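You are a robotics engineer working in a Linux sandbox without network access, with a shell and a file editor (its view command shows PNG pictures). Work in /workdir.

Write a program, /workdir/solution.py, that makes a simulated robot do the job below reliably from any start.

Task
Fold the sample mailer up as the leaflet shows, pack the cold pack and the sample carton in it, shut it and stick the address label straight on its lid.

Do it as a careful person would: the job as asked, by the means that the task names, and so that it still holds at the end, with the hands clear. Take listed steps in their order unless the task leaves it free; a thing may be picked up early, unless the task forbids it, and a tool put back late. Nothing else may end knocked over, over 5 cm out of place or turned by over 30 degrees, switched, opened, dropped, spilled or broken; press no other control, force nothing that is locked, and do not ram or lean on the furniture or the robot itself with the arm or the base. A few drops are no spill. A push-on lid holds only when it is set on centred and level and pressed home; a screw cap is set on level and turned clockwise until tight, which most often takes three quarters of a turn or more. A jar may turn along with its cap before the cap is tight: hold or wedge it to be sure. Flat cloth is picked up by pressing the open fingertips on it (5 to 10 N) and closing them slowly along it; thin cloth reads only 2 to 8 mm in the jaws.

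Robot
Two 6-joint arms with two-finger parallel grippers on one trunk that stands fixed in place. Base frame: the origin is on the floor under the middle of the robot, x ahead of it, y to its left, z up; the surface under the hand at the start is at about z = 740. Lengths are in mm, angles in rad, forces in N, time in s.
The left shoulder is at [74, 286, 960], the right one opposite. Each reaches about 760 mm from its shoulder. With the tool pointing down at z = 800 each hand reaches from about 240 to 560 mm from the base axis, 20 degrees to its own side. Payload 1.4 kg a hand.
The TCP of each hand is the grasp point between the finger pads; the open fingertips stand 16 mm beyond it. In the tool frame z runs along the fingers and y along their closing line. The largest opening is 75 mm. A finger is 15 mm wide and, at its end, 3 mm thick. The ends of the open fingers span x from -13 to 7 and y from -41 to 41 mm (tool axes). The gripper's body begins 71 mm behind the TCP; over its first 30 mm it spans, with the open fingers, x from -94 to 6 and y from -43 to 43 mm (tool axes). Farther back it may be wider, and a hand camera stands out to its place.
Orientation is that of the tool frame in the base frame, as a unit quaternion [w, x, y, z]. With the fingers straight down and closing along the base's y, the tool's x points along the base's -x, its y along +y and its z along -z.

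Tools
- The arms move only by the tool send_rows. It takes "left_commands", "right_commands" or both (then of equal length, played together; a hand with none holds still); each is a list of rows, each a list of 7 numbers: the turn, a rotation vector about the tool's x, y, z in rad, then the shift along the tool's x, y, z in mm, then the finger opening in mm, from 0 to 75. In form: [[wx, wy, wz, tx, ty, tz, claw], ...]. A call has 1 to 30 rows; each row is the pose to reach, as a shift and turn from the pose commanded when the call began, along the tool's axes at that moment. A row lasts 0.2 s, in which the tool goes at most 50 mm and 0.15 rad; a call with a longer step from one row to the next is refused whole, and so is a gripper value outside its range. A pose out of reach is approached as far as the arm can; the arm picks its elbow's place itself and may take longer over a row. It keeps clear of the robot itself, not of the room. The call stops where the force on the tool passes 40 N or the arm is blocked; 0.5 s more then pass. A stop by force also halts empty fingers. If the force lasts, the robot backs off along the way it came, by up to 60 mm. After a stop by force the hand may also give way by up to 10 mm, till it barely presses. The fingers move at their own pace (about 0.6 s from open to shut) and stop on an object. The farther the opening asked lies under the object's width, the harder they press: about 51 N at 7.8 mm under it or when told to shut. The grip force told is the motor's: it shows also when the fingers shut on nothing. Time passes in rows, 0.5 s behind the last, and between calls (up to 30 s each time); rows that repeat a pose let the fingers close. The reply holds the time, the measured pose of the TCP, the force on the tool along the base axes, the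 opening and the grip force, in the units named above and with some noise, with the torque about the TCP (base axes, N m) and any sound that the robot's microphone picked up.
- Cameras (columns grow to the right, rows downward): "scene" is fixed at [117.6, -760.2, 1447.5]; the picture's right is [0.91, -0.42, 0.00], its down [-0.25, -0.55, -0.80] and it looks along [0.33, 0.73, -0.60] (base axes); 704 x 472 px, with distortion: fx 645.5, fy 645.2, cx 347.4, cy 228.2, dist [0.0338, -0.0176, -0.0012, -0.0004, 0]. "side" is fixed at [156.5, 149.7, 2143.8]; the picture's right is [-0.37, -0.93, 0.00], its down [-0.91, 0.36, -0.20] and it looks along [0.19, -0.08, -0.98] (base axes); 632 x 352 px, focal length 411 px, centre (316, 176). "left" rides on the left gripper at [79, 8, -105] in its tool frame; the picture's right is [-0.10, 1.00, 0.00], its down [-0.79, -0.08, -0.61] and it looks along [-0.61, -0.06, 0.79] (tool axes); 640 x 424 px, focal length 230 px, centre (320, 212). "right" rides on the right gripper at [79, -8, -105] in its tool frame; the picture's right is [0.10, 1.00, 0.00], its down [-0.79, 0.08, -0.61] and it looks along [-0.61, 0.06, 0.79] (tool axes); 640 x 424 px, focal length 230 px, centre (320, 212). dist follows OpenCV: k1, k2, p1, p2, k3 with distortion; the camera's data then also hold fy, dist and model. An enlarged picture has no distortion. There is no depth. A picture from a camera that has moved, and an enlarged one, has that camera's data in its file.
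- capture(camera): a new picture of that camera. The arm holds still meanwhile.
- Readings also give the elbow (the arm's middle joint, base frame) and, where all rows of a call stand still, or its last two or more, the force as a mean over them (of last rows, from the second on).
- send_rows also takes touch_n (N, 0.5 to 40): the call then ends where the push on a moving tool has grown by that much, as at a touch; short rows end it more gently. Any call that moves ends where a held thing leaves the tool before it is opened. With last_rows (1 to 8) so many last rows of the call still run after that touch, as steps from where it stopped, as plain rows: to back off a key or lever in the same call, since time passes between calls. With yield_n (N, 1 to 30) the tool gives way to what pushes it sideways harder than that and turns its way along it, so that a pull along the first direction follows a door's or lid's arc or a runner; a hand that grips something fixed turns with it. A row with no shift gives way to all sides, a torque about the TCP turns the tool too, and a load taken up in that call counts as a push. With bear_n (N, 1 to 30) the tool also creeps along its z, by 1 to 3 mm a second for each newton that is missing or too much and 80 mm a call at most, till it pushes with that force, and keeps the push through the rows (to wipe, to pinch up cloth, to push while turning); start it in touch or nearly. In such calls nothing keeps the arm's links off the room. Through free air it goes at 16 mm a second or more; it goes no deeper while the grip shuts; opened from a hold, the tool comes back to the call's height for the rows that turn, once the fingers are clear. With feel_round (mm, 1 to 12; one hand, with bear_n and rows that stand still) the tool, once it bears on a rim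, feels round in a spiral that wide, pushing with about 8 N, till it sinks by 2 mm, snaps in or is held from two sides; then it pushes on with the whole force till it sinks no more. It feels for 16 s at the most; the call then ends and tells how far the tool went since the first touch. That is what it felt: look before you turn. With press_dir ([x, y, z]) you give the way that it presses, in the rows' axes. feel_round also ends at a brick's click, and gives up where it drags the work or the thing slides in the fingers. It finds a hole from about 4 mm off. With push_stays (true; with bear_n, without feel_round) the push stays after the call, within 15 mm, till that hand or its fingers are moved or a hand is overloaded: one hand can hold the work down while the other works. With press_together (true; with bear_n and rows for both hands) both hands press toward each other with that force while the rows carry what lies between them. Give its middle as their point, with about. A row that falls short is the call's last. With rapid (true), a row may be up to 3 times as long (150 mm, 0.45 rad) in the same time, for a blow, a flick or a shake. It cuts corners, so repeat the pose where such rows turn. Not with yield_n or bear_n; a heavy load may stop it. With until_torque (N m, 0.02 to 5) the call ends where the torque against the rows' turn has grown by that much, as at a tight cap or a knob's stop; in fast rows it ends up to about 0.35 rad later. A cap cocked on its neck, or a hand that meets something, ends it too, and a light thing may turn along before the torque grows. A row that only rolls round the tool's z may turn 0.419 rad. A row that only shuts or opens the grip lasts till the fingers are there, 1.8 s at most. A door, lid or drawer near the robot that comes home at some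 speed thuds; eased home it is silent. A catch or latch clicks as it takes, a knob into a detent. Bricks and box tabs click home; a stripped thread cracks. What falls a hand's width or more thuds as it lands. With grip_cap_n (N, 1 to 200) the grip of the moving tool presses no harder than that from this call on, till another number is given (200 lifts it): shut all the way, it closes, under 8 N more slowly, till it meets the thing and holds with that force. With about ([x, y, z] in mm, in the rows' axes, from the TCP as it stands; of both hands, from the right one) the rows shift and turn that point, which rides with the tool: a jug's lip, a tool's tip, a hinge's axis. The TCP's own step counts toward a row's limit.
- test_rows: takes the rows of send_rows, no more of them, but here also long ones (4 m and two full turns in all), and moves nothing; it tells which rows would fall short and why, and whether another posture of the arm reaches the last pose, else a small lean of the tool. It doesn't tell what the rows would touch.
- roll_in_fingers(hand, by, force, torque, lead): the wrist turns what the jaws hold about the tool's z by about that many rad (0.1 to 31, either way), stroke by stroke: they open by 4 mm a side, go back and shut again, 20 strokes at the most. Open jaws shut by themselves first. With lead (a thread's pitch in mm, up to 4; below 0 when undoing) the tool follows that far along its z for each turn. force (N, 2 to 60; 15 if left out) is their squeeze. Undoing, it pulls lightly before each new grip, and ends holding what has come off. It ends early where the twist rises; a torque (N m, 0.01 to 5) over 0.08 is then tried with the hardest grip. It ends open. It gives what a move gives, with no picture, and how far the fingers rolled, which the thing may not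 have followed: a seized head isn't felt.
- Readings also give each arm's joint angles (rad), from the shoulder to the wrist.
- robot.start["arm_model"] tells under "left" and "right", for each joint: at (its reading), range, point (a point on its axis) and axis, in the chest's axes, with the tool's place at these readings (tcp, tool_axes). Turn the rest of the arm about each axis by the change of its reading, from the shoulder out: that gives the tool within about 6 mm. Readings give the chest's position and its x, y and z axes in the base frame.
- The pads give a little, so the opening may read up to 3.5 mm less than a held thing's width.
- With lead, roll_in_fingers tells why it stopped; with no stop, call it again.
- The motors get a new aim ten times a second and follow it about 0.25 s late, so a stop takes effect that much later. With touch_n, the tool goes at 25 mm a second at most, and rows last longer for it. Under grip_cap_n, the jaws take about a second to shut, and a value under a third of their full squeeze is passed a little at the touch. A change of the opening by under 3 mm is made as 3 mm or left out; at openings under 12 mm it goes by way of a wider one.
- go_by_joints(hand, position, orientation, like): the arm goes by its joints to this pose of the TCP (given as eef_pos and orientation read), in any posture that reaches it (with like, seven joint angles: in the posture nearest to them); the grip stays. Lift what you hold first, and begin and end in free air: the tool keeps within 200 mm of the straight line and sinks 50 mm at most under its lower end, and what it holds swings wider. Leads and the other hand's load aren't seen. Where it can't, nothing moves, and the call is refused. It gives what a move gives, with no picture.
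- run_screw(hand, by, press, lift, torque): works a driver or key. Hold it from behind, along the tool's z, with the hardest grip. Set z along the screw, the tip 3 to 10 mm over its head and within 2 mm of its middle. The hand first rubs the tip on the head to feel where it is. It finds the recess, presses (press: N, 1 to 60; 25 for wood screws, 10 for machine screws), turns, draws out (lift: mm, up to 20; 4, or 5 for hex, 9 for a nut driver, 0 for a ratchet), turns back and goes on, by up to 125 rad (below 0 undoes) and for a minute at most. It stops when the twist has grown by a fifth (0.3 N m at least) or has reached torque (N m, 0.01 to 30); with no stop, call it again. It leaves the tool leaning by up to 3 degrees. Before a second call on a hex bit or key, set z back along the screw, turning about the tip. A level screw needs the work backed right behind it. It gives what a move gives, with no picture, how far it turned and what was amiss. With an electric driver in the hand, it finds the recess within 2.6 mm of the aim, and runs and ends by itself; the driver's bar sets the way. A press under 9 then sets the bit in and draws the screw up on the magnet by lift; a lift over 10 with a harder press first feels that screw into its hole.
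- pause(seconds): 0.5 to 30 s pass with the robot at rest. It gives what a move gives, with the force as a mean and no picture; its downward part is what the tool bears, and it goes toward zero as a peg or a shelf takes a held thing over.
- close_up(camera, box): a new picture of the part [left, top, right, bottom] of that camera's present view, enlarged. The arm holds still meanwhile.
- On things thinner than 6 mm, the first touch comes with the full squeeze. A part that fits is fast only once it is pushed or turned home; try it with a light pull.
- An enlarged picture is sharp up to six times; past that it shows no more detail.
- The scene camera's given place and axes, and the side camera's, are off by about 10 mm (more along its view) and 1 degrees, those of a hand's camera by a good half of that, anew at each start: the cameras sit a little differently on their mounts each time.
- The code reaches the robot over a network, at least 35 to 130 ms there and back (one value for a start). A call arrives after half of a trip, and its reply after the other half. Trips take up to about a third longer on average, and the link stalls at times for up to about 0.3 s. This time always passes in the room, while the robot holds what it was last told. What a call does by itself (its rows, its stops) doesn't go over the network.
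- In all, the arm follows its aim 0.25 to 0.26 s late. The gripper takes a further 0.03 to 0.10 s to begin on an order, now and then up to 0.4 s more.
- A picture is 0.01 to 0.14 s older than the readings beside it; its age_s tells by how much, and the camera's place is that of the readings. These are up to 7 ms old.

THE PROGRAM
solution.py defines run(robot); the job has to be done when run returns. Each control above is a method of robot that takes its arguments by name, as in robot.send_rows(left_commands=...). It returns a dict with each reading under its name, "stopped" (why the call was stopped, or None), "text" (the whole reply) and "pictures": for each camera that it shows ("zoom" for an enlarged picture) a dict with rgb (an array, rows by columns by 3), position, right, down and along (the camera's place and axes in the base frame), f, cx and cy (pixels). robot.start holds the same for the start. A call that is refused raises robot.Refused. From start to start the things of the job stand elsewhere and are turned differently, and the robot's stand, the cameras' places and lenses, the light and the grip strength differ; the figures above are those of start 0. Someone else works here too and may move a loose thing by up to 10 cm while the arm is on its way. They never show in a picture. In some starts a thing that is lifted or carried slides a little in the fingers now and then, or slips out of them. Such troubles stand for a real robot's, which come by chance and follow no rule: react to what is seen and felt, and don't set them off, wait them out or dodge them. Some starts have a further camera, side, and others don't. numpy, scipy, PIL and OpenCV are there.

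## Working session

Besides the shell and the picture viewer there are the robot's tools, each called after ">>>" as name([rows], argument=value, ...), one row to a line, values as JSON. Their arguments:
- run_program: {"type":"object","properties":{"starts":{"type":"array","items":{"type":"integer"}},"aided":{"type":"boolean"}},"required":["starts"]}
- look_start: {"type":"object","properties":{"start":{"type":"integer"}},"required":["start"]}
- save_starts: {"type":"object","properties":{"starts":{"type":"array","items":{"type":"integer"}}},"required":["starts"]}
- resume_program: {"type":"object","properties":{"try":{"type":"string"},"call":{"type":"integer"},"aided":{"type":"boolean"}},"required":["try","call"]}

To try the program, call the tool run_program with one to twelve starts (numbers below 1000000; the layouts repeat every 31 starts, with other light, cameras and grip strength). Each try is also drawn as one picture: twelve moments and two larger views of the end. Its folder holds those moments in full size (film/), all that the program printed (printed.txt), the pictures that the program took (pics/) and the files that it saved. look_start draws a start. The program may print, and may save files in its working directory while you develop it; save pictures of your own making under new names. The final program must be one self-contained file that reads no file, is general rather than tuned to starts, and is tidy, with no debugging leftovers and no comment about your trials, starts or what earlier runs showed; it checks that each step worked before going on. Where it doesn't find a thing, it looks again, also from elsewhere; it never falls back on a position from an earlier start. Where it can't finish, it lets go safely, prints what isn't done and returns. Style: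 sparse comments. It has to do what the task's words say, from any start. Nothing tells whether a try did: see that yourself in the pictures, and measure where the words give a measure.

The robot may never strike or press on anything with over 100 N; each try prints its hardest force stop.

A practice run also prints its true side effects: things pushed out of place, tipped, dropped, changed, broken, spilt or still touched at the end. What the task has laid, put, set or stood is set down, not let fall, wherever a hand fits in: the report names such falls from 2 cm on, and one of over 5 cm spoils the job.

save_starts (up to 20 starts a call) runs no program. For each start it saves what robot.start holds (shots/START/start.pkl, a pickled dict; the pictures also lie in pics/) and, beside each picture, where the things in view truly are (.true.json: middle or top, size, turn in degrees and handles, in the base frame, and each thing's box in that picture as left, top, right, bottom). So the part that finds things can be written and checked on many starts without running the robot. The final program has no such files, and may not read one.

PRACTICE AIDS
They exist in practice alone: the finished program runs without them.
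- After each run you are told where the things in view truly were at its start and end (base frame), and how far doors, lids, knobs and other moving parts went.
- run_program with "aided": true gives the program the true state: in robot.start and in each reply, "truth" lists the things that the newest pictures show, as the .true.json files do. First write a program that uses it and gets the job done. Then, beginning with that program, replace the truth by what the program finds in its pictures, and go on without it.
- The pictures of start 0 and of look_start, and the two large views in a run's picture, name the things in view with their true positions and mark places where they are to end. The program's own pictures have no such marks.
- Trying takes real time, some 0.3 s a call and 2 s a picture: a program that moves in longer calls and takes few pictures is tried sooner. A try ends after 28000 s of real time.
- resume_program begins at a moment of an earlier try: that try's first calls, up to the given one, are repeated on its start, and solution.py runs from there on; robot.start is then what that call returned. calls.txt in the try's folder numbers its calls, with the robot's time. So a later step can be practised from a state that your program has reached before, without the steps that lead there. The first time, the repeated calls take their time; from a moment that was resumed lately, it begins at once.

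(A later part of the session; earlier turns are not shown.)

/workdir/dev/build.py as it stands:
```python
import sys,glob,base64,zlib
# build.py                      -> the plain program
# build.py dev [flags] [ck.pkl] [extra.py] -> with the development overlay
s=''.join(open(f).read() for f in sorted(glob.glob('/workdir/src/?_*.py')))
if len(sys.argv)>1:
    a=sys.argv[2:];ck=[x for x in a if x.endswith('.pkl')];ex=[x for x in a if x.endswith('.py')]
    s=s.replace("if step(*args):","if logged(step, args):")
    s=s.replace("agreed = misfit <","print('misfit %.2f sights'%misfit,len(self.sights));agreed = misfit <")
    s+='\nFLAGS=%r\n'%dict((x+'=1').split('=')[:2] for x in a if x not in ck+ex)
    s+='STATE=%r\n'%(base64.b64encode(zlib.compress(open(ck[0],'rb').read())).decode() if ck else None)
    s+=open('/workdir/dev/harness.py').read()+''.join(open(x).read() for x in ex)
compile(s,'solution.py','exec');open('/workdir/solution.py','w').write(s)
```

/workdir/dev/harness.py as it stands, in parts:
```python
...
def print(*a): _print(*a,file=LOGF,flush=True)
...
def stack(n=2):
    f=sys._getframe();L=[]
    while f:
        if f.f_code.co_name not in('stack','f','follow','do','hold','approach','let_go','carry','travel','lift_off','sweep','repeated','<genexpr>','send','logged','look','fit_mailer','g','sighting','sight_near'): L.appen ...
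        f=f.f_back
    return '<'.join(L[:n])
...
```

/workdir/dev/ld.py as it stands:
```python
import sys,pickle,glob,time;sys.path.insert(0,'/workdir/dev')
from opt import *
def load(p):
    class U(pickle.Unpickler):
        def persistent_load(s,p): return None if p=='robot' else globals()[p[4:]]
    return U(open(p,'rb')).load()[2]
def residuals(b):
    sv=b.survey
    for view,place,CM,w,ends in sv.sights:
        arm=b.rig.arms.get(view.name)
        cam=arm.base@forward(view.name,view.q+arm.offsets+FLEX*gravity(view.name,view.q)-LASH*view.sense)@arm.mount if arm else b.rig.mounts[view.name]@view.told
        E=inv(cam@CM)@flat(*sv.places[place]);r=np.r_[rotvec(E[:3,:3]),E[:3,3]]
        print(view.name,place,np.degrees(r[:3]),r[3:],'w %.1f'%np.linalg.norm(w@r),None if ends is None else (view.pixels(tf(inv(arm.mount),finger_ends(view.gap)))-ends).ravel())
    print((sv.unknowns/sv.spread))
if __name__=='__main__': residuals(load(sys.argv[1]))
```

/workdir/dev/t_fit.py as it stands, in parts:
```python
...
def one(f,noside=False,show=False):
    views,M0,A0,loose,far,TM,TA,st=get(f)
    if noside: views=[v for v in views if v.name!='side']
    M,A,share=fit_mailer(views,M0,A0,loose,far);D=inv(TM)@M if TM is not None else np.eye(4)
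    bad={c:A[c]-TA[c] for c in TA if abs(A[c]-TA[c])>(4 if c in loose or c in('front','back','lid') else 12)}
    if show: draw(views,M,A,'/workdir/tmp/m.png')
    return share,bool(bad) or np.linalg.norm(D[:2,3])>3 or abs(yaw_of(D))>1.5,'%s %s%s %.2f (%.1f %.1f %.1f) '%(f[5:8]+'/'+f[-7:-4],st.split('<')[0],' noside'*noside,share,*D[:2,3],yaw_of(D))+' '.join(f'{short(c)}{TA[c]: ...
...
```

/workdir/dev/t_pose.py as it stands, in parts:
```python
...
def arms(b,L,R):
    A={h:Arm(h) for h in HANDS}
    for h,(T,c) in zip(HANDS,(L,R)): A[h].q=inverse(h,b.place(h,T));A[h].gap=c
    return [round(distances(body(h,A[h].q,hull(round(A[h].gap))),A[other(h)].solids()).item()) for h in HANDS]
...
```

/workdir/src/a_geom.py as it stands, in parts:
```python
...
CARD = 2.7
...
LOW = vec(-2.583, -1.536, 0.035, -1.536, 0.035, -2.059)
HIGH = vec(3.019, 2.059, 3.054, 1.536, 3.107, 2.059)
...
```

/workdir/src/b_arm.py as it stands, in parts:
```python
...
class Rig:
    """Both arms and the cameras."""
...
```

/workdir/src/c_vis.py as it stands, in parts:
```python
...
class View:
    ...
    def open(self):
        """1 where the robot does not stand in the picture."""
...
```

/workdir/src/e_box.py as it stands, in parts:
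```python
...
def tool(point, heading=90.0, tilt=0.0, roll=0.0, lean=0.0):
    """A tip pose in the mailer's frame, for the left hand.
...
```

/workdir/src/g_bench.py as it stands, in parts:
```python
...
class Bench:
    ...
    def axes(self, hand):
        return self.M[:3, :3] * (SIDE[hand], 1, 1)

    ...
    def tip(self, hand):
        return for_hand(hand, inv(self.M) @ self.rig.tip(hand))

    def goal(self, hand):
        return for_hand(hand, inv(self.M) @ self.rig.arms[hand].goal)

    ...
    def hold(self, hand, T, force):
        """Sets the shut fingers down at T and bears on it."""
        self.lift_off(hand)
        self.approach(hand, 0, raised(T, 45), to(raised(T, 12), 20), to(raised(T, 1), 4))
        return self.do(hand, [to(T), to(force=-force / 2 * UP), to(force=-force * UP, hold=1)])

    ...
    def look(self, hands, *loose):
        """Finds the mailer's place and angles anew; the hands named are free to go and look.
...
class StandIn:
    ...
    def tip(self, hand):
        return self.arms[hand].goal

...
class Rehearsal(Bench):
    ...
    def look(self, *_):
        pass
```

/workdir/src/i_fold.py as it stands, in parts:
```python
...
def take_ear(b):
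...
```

```bash
cd /workdir; cat > dev/t_fr.py <<'EOF'
import sys;sys.path.insert(0,'/workdir/dev')
from ld import *
for p in sys.argv[1:]:
    b=load(p)
    for h,a in b.rig.arms.items(): print(p[5:],h[0],'fr',np.round(a.friction,2).tolist(),'bias',(1000*a.bias).round().tolist(),'off',np.degrees(a.offsets))
EOF
python dev/t_fr.py runs/083_start{27,8,0,12,20}/ck_3.pkl runs/079_start16/ck_3.pkl; sed -n '211,215p' runs/083_start27/calls.txt | cut -c1-100
```

```text
083_start27/ck_3.pkl l fr [-0.02, 0.96, 1.31, 1.02, 1.06, 0.77] bias [-2.0, -4.0, -1.0, -3.0, -1.0, -1.0] off [ 0.1 -0.6 -0.5 -0.4 -0.5 -0. ]
083_start27/ck_3.pkl r fr [1.1, 1.45, 1.38, 1.05, 1.02, 0.8] bias [1.0, 3.0, -4.0, -5.0, 1.0, -1.0] off [-0.   0.8 -0.8  0.6  0.7 -3.4]
083_start8/ck_3.pkl l fr [0.61, 0.98, 1.14, 1.28, 0.87, 1.02] bias [-1.0, -7.0, 3.0, -4.0, -0.0, -0.0] off [-0.4 -0.2 -0.   0.1 -2.  -3.2]
083_start8/ck_3.pkl r fr [0.47, 1.08, 1.16, 1.28, 1.28, 0.93] bias [1.0, -0.0, -4.0, -1.0, 0.0, 3.0] off [-0.1  0.1 -0.7  1.7 -0.2 -1.2]
083_start0/ck_3.pkl l fr [0.79, 0.92, 1.39, 0.97, 1.21, 0.96] bias [-2.0, -3.0, -3.0, -2.0, -1.0, -2.0] off [-0.2  0.  -0.4  0.8 -0.5  2.4]
083_start0/ck_3.pkl r fr [0.29, 0.89, 1.22, 0.99, 1.14, 1.14] bias [-1.0, -2.0, -3.0, -2.0, -0.0, 0.0] off [ 0.1  0.5 -0.3 -0.5  0.5  0.9]
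083_start12/ck_3.pkl l fr [0.33, 1.05, 1.23, 0.96, 1.04, 0.97] bias [0.0, -3.0, -4.0, 0.0, -1.0, 1.0] off [-0.2 -0.1 -1.   1.  -0.6  0.8]
083_start12/ck_3.pkl r fr [0.48, 1.02, 1.12, 1.09, 1.1, 0.93] bias [-1.0, -4.0, -3.0, -1.0, 0.0, 0.0] off [-0.4 -0.7 -0.5  0.7 -0.8 -1.7]
083_start20/ck_3.pkl l fr [0.51, 1.02, 1.51, 1.39, 1.13, 0.83] bias [-0.0, -1.0, -4.0, -3.0, 2.0, -0.0] off [ 0.6 -0.2  0.3 -2.7  3.  -0.4]
083_start20/ck_3.pkl r fr [1.02, 0.91, 1.17, 0.97, 1.13, 0.74] bias [-0.0, -5.0, -4.0, -1.0, 2.0, 1.0] off [ 0.4 -0.2 -0.7 -3.   0.7 -3.6]
079_start16/ck_3.pkl l fr [0.77, 0.95, 1.04, 1.0, 1.08, 1.16] bias [-0.0, -2.0, -5.0, 1.0, -0.0, -1.0] off [ 0.5 -0.5 -0.2 -0.6  0.  -1.5]
079_start16/ck_3.pkl r fr [0.74, 1.11, 1.26, 1.01, 1.08, 0.89] bias [-4.0, -2.0, -3.0, -1.0, -2.0, -3.0] off [-0.1 -0.4 -0.2  1.7  1.1 -1. ]
211 506.1 s send_rows
212 508.5 s send_rows
213 510.8 s send_rows
214 512.4 s send_rows
215 513.7 s send_rows
```

```bash
cd /workdir; cat >> dev/harness.py <<'EOF'
_follow=Rig.follow
def follow(rig,hand,legs,*a,**k):
    r=_follow(rig,hand,legs,*a,**k);b=BENCH;arm=rig.arms[hand]
    if b.M is not None:
        g=b.goal(hand);t=b.tip(hand);q=arm.command;m=np.minimum(q-LOW,HIGH-q)
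        print('   m%d %s %s'%(ROBOT.n,stack(1),hand[0]),g[:3,3].round().astype(int),'lag',(g-t)[:3,3].round().astype(int),'F',(b.axes(hand).T@arm.force).round().astype(int),'g%.0f'%arm.gap,'dq',(1000*(q-arm.q)).round().astype(int),'J%d:%.2f'%(m.argmin()+1,m.min()) if m.min()<.1 else '')
    return r
Rig.follow=follow
EOF
cat > dev/lg.sh <<'EOF'
#!/bin/bash
# lg.sh RUN [from-pattern] [m]   (m: with moves)
f=$(ls -d /workdir/runs/$1*)/log.txt
sed -n "/${2:-=====}/,\$p" $f | grep -v -E '^\s+(File|~|\^)|^    [a-zA-Z~^]|^!! look|^Traceback' | { [ -z "$3" ] && grep -v -E '^   m[0-9]' || cat; } | sed -E 's/ (LFE|LBE|RFE|RBE|LO|RO|LT|LI|RT|RI|FW|BW)(8[7-9]|9[0-3])\b//g; s/  +/ /g; s/\[ /[/g; s/ le ri sc si//; s/ [0-9.]+s$//; s/ \| off$//' | cut -c1-170
EOF
grep CK runs/083_start27/log.txt; cat > dev/x1.py <<'EOF'
def experiment(b):
    b.hold("right", tool((-40, 80, CARD), 15, 38), 18)
    b.look(["left"])
    take_ear(b)
    try: b.hold("right", tool((-20, -88, CARD), 30, 32, -30), 12)
    except Trouble: pass
EOF
python dev/build.py dev runs/083_start27/ck_3.pkl dev/x1.py trace=experiment
```

```text
CK 1 call 49 pics 23 82s
CK 2 call 49 pics 23 94s
CK 3 call 191 pics 58 320s
```

>>> resume_program(try="083_start27", call=191, aided=true)

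```text
start 27: the program ran to its end; ended at 538 s after 51 calls; force stops 0; side effects: parcel back is still touched; picture: runs/084_start27/film.png
truly, at the start (base frame, mm): sample mailer middle [423.0, 20.0, 741.0], turned -24.0 degrees; cold pack middle [462.0, 459.0, 749.0], turned -80.0 degrees; sample mailer inside top [424.0, 24.0, 743.0], turned -24.0 degrees; sample carton middle [277.0, 340.0, 749.0], turned 11.0 degrees; address label middle [557.0, -226.0, 816.0], turned -106.0 degrees; sample mailer left lid wing middle [403.0, 226.0, 741.0], turned to 0.0 degrees (shut 90.0, open 0.0); sample mailer left back ear middle [356.0, 147.0, 741.0], turned to 0.0 degrees (shut 90.0, open 0.0); sample mailer left inner wall middle [249.0, 96.0, 741.0], turned to 0.0 degrees (shut 90.0, open 0.0); sample mailer left wall top middle [281.0, 82.0, 741.0], turned to 0.0 degrees (shut 90.0, open 0.0); sample mailer left outer wall middle [313.0, 68.0, 741.0], turned to -0.0 degrees (shut 90.0, open 0.0); sample mailer lid middle [494.0, 185.0, 741.0], turned to -0.0 degrees (shut 90.0, open 0.0); sample mailer back wall middle [459.0, 104.0, 741.0], turned to -0.0 degrees (shut 90.0, open 0.0); sample mailer tuck flap middle [528.0, 263.0, 741.0], turned to -0.0 degrees (shut 90.0, open 0.0); sample mailer left front ear middle [285.0, -17.0, 741.0], turned to -0.0 degrees (shut 90.0, open 0.0); sample mailer right lid wing middle [587.0, 146.0, 741.0], turned to 0.0 degrees (shut 90.0, open 0.0); sample mailer right back ear middle [560.0, 58.0, 741.0], turned to 0.0 degrees (shut 90.0, open 0.0)
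truly, at the end (base frame, mm): sample mailer middle [387.0, -21.0, 742.0], turned -89.0 degrees; cold pack middle [462.0, 459.0, 749.0], turned -80.0 degrees; sample mailer inside top [391.0, -21.0, 743.0], turned -89.0 degrees; sample carton middle [340.0, 467.0, 749.0], turned 29.0 degrees; address label middle [557.0, -226.0, 816.0], turned -106.0 degrees; sample mailer back wall middle [477.0, -20.0, 741.0], turned to 0.0 degrees (shut 90.0, open 0.0); sample mailer right back ear middle [477.0, -131.0, 742.0], turned to 0.1 degrees (shut 90.0, open 0.0); sample mailer right outer wall middle [388.0, -141.0, 742.0], turned to 0.0 degrees (shut 90.0, open 0.0); sample mailer right lid wing middle [568.0, -119.0, 742.0], turned to 0.0 degrees (shut 90.0, open 0.0); sample mailer lid middle [566.0, -19.0, 742.0], turned to 0.0 degrees (shut 90.0, open 0.0); sample mailer right wall top middle [389.0, -176.0, 742.0], turned to 0.0 degrees (shut 90.0, open 0.0); sample mailer right inner wall middle [389.0, -210.0, 742.0], turned to -0.0 degrees (shut 90.0, open 0.0); sample mailer left back ear middle [474.0, 91.0, 743.0], turned to 4.3 degrees (shut 90.0, open 0.0); sample mailer front wall middle [296.0, -23.0, 742.0], turned to -0.0 degrees (shut 90.0, open 0.0); sample mailer right front ear middle [299.0, -134.0, 742.0], turned to 0.2 degrees (shut 90.0, open 0.0); sample mailer left outer wall middle [385.0, 99.0, 742.0], turned to 0.0 degrees (shut 90.0, open 0.0)
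truly, parts that move: sample mailer left lid wing turns from 90 (shut) to 0 (open) degrees: 0 at the start, 0 to 0.1 on the way, 0 at the end; sample mailer left back ear turns from 90 (shut) to 0 (open) degrees: 0 at the start, 0 to 5 on the way, 4.3 at the end; sample mailer left inner wall turns from 90 (shut) to 0 (open) degrees: 0 at the start, 0 to 0 on the way, 0 at the end; sample mailer left wall top turns from 90 (shut) to 0 (open) degrees: 0 at the start, 0 to 0 on the way, -0 at the end; sample mailer left outer wall turns from 90 (shut) to 0 (open) degrees: -0 at the start, -0 to -0 on the way, 0 at the end; sample mailer lid turns from 90 (shut) to 0 (open) degrees: -0 at the start, -0 to -0 on the way, 0 at the end; sample mailer back wall turns from 90 (shut) to 0 (open) degrees: -0 at the start, -0 to -0 on the way, 0 at the end; sample mailer tuck flap turns from 90 (shut) to 0 (open) degrees: -0 at the start, -0 to -0 on the way, 0 at the end
[212] look lift_ear 0.66 (-0.2 0.5 0.0) LID+6 LBE+6
[222] look take_ear 0.66 (-0.5 0.4 0.2) LID+7
[222] miss take_ear something is in the left hand's way
[232] look take_ear 0.65 (-0.6 0.4 -0.1) LID+8
[232] miss take_ear something is in the left hand's way
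[242] look take_ear 0.66 (-0.5 0.1 -0.0) LID+8
[242] miss take_ear something is in the left hand's way
ENDED in -1 : Trouble('the back ear could not be gripped') calls 242 pics 30 363s
```

```bash
cd /workdir; dev/lg.sh 084 "m1" m | head -50
```

```text
 m192 experiment r [-40 80 48] lag [-3 1 8] F [0 0 0] g0 dq [-2 19 -16 -13 -24 -19] 
 m193 experiment r [-40 80 4] lag [0 6 -2] F [0 0 0] g0 dq [-5 46 15 -46 -3 -18] 
 193 r [-40 80 4] lag [0 6 -2] F [0. 0. 0.] g0 (-1 1 0.2) 
 m195 experiment r [-40 80 3] lag [4 10 3] F [0 0 -18] g0 dq [1 142 62 90 118 -18] 
 195 r [-40 80 3] lag [4 10 3] F [0. 0. -18.] g0 (-1 1 0.2) 
 m197 lookout l [-101 -7 215] lag [0 0 -1] F [0 0 0] g60 dq [-1 17 -16 -18 -14 -20] 
 look 201 experiment share 0.68 moved (-1.0 1.8 0.3) err (0.1 0.5 0.1) |
> take_ear 201
> lift_ear 201
 m202 lift_ear l [-156 84 50] lag [1 -1 2] F [0 0 0] g0 dq [-1 17 -14 -13 12 25] 
 m203 lift_ear l [-156 84 -1] lag [1 2 1] F [0 0 -2] g0 dq [-1 38 8 -17 -5 8] 
 203 l [-156 84 -1] lag [1 2 1] F [0. 0. -2.5] g0 (-0 -0 -0.1) 
 m206 lift_ear l [-163 84 51] lag [-1 3 3] F [0 0 0] g0 dq [-5 -38 15 -22 -18 -20] 
 206 l [-163 84 51] lag [-1 3 3] F [0. 0. 0.] g0 (-0 -0 -0.1) LBE5
 m208 lookout l [-101 -7 215] lag [3 -2 1] F [0 0 0] g60 dq [8 -26 17 11 -14 -14] 
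 look 212 lift_ear share 0.66 moved (-0.2 0.0 -0.0) err (-0.2 0.5 0.0) | LBE5 | off LID+6 LBE+6
 m213 take_ear l [-153 92 44] lag [1 1 4] F [0 0 0] g34 dq [-1 21 -16 -17 -25 18] 
 m214 take_ear l [-91 92 19] lag [35 -2 4] F [0 0 0] g35 dq [67 -19 4 -105 -48 32] 
 214 l [-91 92 19] lag [35 -2 4] F [0. 0. 0.] g35 (0 1 -0.7) LBE2
 m216 take_ear l [-153 92 44] lag [-2 2 1] F [0 0 0] g34 dq [-6 -30 7 20 -20 -16] 
 216 l [-153 92 44] lag [-2 2 1] F [0. 0. 0.] g34 (0 1 -0.7) LBE4
 m218 lookout l [-101 -7 215] lag [1 0 0] F [0 0 0] g60 dq [5 -20 11 16 16 -17] 
 look 222 take_ear share 0.66 moved (-0.5 0.9 -0.6) err (-0.5 0.4 0.2) | LBE4 | off LID+7
!! miss take_ear something is in the left hand's way
> take_ear 222
 m223 take_ear l [-153 92 44] lag [0 1 4] F [0 0 0] g34 dq [-3 21 -16 -14 -29 16] 
 m224 take_ear l [-91 92 19] lag [35 -2 4] F [0 0 0] g35 dq [69 -18 -1 -94 -41 35] 
 224 l [-91 92 19] lag [35 -2 4] F [0. 0. 0.] g35 (1 0 -0.4) LBE2
 m226 take_ear l [-153 92 44] lag [-1 0 1] F [0 0 0] g34 dq [-4 -33 16 18 -23 -12] 
 226 l [-153 92 44] lag [-1 0 1] F [0. 0. 0.] g34 (0 0 -0.4) LBE4
 m228 lookout l [-101 -7 215] lag [0 0 0] F [0 0 0] g60 dq [3 -26 18 13 15 -16] 
 look 232 take_ear share 0.65 moved (-0.2 0.8 -0.5) err (-0.6 0.4 -0.1) | LBE4 | off LID+8
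!! miss take_ear something is in the left hand's way
> take_ear 232
 m233 take_ear l [-153 92 44] lag [1 1 2] F [0 0 0] g34 dq [0 21 -18 -16 -24 19] 
 m234 take_ear l [-91 92 19] lag [35 -1 4] F [0 0 0] g35 dq [70 -28 12 -107 -39 35] 
 234 l [-91 92 19] lag [35 -1 4] F [0. 0. 0.] g35 (0 1 -0.7) LBE3
 m236 take_ear l [-153 92 44] lag [-3 1 2] F [0 0 0] g34 dq [-9 -33 10 26 11 -17] 
 236 l [-153 92 44] lag [-3 1 2] F [0. 0. 0.] g34 (-0 1 -0.9) LBE4
 m238 lookout l [-101 -7 215] lag [0 -2 0] F [0 0 0] g60 dq [3 -23 14 21 12 -14] 
 look 242 take_ear share 0.66 moved (-0.6 1.4 -0.9) err (-0.5 0.1 -0.0) | LBE4 | off LID+8
!! miss take_ear something is in the left hand's way
<run_path>.Trouble: the back ear could not be gripped

ENDED in -1 : Trouble('the back ear could not be gripped')
```

```bash
cd /workdir; cat src/e_fit.py; cat > dev/lk.py <<'EOF'
import sys,pickle,cv2,numpy as np
# lk.py scale look.pkl[:names] ... -> tmp/m.png
ims=[];sc=float(sys.argv[1])
for a in sys.argv[2:]:
    p,_,names=a.partition(':')
    for v in pickle.load(open(p,'rb'))[0]:
        if not names or v['name'][:2] in names.split(','):
            im=cv2.imdecode(v['rgb'],1)[:,:,::-1];im=cv2.resize((255*(im/255)**.75).astype(np.uint8),(int(640*sc),int(424*sc)),interpolation=cv2.INTER_AREA)
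            cv2.putText(im,p[-7:-4]+v['name'],(3,14),0,.5,(0,255,255),1);ims.append(im)
n=min(len(ims),int(1400/(640*sc)));ims+=[0*ims[0]]*(-len(ims)%n)
cv2.imwrite('/workdir/tmp/m.png',np.vstack([np.hstack(ims[i:i+n]) for i in range(0,len(ims),n)]))
EOF
python dev/lk.py 0.7 runs/083_start0/look300.pkl:ri,si runs/083_start0/look306.pkl:le runs/079_start16/look248.pkl:ri runs/079_start16/look255.pkl:le runs/083_start20/look389.pkl:le
```

```text
# ---------------------------------------------------------------- finding the partly folded mailer

CREASES = list(PANELS)[1:]


def lineage(panel):
    return [] if panel is None else [panel] + lineage(PANELS[panel][0])


def panel_rim(outline):
    """Points on an outline, each with its outward direction."""
    P, D = edge_points([outline], 5)
    return P, np.c_[D[:, 1], -D[:, 0]] * np.sign(cv2.contourArea(np.float32(outline), True))


RIMS = [panel_rim(outline) for *_, outline in PANELS.values()]
CHARTS = [cv2.fillPoly(np.zeros((640, 640), np.uint8), [np.int32(np.round((outline + 320) * 16))], 1, shift=4) for *_, outline in PANELS.values()]
MOVES = np.array([[crease in lineage(panel) for crease in CREASES] for panel in PANELS])


class Outlines:
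    """The edges of the mailer's panels that a picture should show, and what it does show across them."""

    def __init__(self, view):
        rgb = cv2.GaussianBlur(view.rgb.astype(np.float32), (0, 0), 0.8)
        self.view, self.red, self.tint = view, rgb[..., 0].copy(), rgb[..., 0] - rgb[..., 2]
        self.card, self.open = view.mask("card"), view.open()

    def expect(self, frames):
        """The edges' points, the directions across them, their panels, and which of them have no card behind."""
        eye, parts = self.view.pose[:3, 3], []
        for k, (F, (P, N)) in enumerate(zip(frames, RIMS)):
            e = tf(inv(F), eye)
            facing = np.sum((e[:2] - P) * N, 1) > 0
            X, side = np.c_[P, CARD * (facing != (e[2] > CARD / 2))], np.c_[N, 0 * facing]
            across = np.cross(X - e, np.c_[-N[:, 1], N[:, 0], 0 * facing])
            across /= np.linalg.norm(across, axis=1)[:, None]
            across *= np.sign(np.sum(across * (side + (0, 0, 1) * (X[:, 2:] - CARD / 2)), 1))[:, None]
            parts.append((tf(F, X), across @ F[:3, :3].T, np.full(len(P), k)))
        X, N, panel = map(np.concatenate, zip(*parts))
        shown = sample(self.open, self.view.project(X)) > 0.99
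        X, N, panel = X[shown], N[shown], panel[shown]
        probes, behind = np.stack([X, X + 3 * N]), []
        for F, chart in zip(frames, CHARTS):
            e, ray = tf(inv(F), eye), (probes - eye) @ F[:3, :3]
            t = (CARD / 2 - e[2]) / (ray[..., 2] + 1e-9)
            cell = np.clip(e[:2] + t[..., None] * ray[..., :2] + 320.5, 0, 639).astype(int)
            behind.append(np.where((t > 0) & (chart[cell[..., 1], cell[..., 0]] > 0), (t - 1) * np.linalg.norm(ray, axis=-1), np.inf))
        behind = np.array(behind)
        behind[panel, :, np.arange(len(X))] = np.inf
        depth, ground = behind[:, 1].min(0), behind[:, 1].argmin(0)
        normals = np.array([F[:3, 2] for F in frames])
        marked = (depth > 10) | (abs(np.sum(normals[panel] * normals[ground], 1)) < 0.85)
        kept = (behind[:, 0].min(0) > -4) & (depth > -5) & marked
        return X[kept], N[kept], panel[kept], np.isinf(depth[kept])

    def find(self, X, N, outer, reach):
        """For each point, how far across its edge the picture has one, and how clear that is (0 to 1)."""
        s = np.arange(-reach - 3, reach + 3.01, 0.5)
        u = self.view.project(X)
        pixels = u[:, None] + (self.view.project(X + N) - u)[:, None] * s[:, None]
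        red, tint, card, free = (sample(image, pixels) for image in (self.red, self.tint, self.card, self.open))
        s, rows = s[6:-6], np.arange(len(X))
        silhouette = (tint[:, 4:-8] - tint[:, 8:-4]) * card[:, :-12] * (1 - card[:, 12:]) / (0.4 * tint.max(1, keepdims=True) + 8)
        shading = abs(red[:, 4:-8] - red[:, 8:-4]) * card[:, :-12] / (0.3 * red.max(1, keepdims=True) + 8)
        drop = np.where(outer[:, None], silhouette, shading) * (free[:, 12:] > 0.99)
        k = np.clip(np.argmax(drop * (1 - 0.4 * abs(s) / reach), 1), 1, len(s) - 2)
        before, peak, after = drop[rows, k - 1], drop[rows, k], drop[rows, k + 1]
        offset = s[k] + 0.25 * np.clip((before - after) / np.minimum(before - 2 * peak + after, -1e-3), -2, 2)
        return offset, np.clip(1.5 * peak - 0.2, 0, 1) * np.where(outer, 1, 0.6)


def frames_of(M, angles):
    return [M @ frame(panel, angles) for panel in PANELS]


def mailer_points(M, angles):
    """Points on the rims and in the middles of all panels."""
    flat_points = [np.vstack([P[::3], P.mean(0)]) for P, _ in RIMS]
    return np.vstack([tf(F, np.c_[P, 0 * P[:, 0]]) for F, P in zip(frames_of(M, angles), flat_points)])


def search_place(pictures, M, angles, reach, turn):
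    """The place near M at which the silhouette fits the card's colour best."""
    steps = np.arange(-reach, reach + 1, 5.0)
    shifts = np.array([(x, y, 0) for x in steps for y in steps])
    edges, options = [], []
    for picture in pictures:
        X, N, _, outer = picture.expect(frames_of(M, angles))
        every = slice(None, None, 1 + int(outer.sum() / 120))
        if outer.any():
            edges.append((picture, tf(inv(M), np.stack([X - 4 * N, X + 4 * N])[:, outer][:, every])))
    for yaw in np.arange(-turn, turn + 1, 3.0):
        T, scores = M @ pose(rz(yaw)), -np.linalg.norm(shifts, axis=1) / 50 - abs(yaw) / 20
        for picture, probes in edges:
            inside, outside = sample(picture.card, picture.view.project(tf(T, probes)[:, None] + shifts[:, None]))
            scores = scores + np.sum(inside * (1 - outside), 1)
        options.append((scores.max(), shift(*shifts[scores.argmax()]) @ T))
    return best(options)[1]


def search_angle(pictures, M, angles, crease):
    """The angle of a crease at which the edges that move with it are seen best."""
    tried, scores = angles.get(crease, 0) + np.arange(-100, 101, 3.0), []
    tried = tried[(tried > -25) & (tried < 150)]
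    for angle in tried:
        frames, score = frames_of(M, {**angles, crease: angle}), -abs(angle - angles.get(crease, 0)) / 25
        for picture in pictures:
            X, N, panel, outer = picture.expect(frames)
            own = MOVES[panel, CREASES.index(crease)]
            if own.any():
                score += np.sum(picture.find(X[own], N[own], outer[own], 2)[1] - np.where(outer[own], 0.35, 0.17))
        scores.append(score)
    return tried[np.argmax(scores)]


def refine(pictures, M, angles, spreads, reaches):
    """Fits place and angles to the edges; also gives the share of the silhouette that then lies on one."""
    start, count = vec(*[angles.get(c, 0) for c in CREASES]), len(CREASES)
    stiffness = np.r_[1e-4, 1e-4, 1e-3, 1 / spreads ** 2, np.full(3 * len(pictures), 1.0)]
    x = np.zeros(len(stiffness))
    for reach in reaches:
        now = flat(*(M[:2, 3] + x[:2]), yaw_of(M) + x[2])
        frames = frames_of(now, dict(zip(CREASES, start + x[3:3 + count])))
        pivots = np.array([tf(F, (*p, CARD / 2)) for F, (_, p, _, _) in zip(frames, PANELS.values())])[1:]
        axes = np.array([F[:3, :3] @ (d[1], -d[0], 0) for F, (_, _, d, _) in zip(frames, PANELS.values())])[1:]
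        rows = []
        for k, picture in enumerate(pictures):
            X, N, panel, outer = picture.expect(frames)
            if len(X):
                own = slice(3 + count + 3 * k, 6 + count + 3 * k)
                J = np.zeros((len(X), len(x)))
                J[:, :2], J[:, own] = N[:, :2], N
                J[:, 2] = np.radians(np.cross(X - now[:3, 3], N)[:, 2])
                J[:, 3:3 + count] = np.radians(np.sum(np.cross(X[:, None] - pivots, N[:, None]) * axes, -1)) * MOVES[panel]
                rows.append((J, *picture.find(X + x[own], N, outer, reach), outer))
        if not rows:
            return M, angles, 0
        J, offset, clear, outer = map(np.concatenate, zip(*rows))
        step = np.zeros(len(x))
        for softness in (0.6, 0.35, 0.25, 0.25):
            w = 0.3 * clear / (1 + ((offset - J @ step) / (softness * reach + 0.3)) ** 2) ** 2
            step = np.linalg.solve(J.T @ (J * w[:, None]) + np.diag(stiffness), J.T @ (w * offset) - stiffness * x)
        x = x + step
    share = np.sum(outer & (clear > 0.2) & (abs(offset - J @ step) < 1.5)) / (outer.sum() + 20)
    return flat(*(M[:2, 3] + x[:2]), yaw_of(M) + x[2]), dict(zip(CREASES, start + x[3:3 + count])), share


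def fit_mailer(views, M, angles, loose, far=False):
    """The mailer's place and angles, of which the loose ones may be far off, and how well they fit (0 to 1)."""
    pictures = [Outlines(view) for view in views]
    spreads = vec(*[15 if crease in loose else 5 for crease in CREASES])
    M = search_place(pictures, M, angles, *((125, 36) if far else (30, 9)))
    M, rough, _ = refine(pictures, M, angles, spreads, (8, 6, 4))
    for crease in sorted(loose, key=lambda c: len(lineage(c))):
        rough[crease] = search_angle(pictures, M, {**rough, crease: angles.get(crease, 0)}, crease)
    return refine(pictures, M, {**angles, **{c: rough[c] for c in ("front", "back", "lid", *loose)}}, spreads, (8, 6, 4, 3, 2, 2))
```

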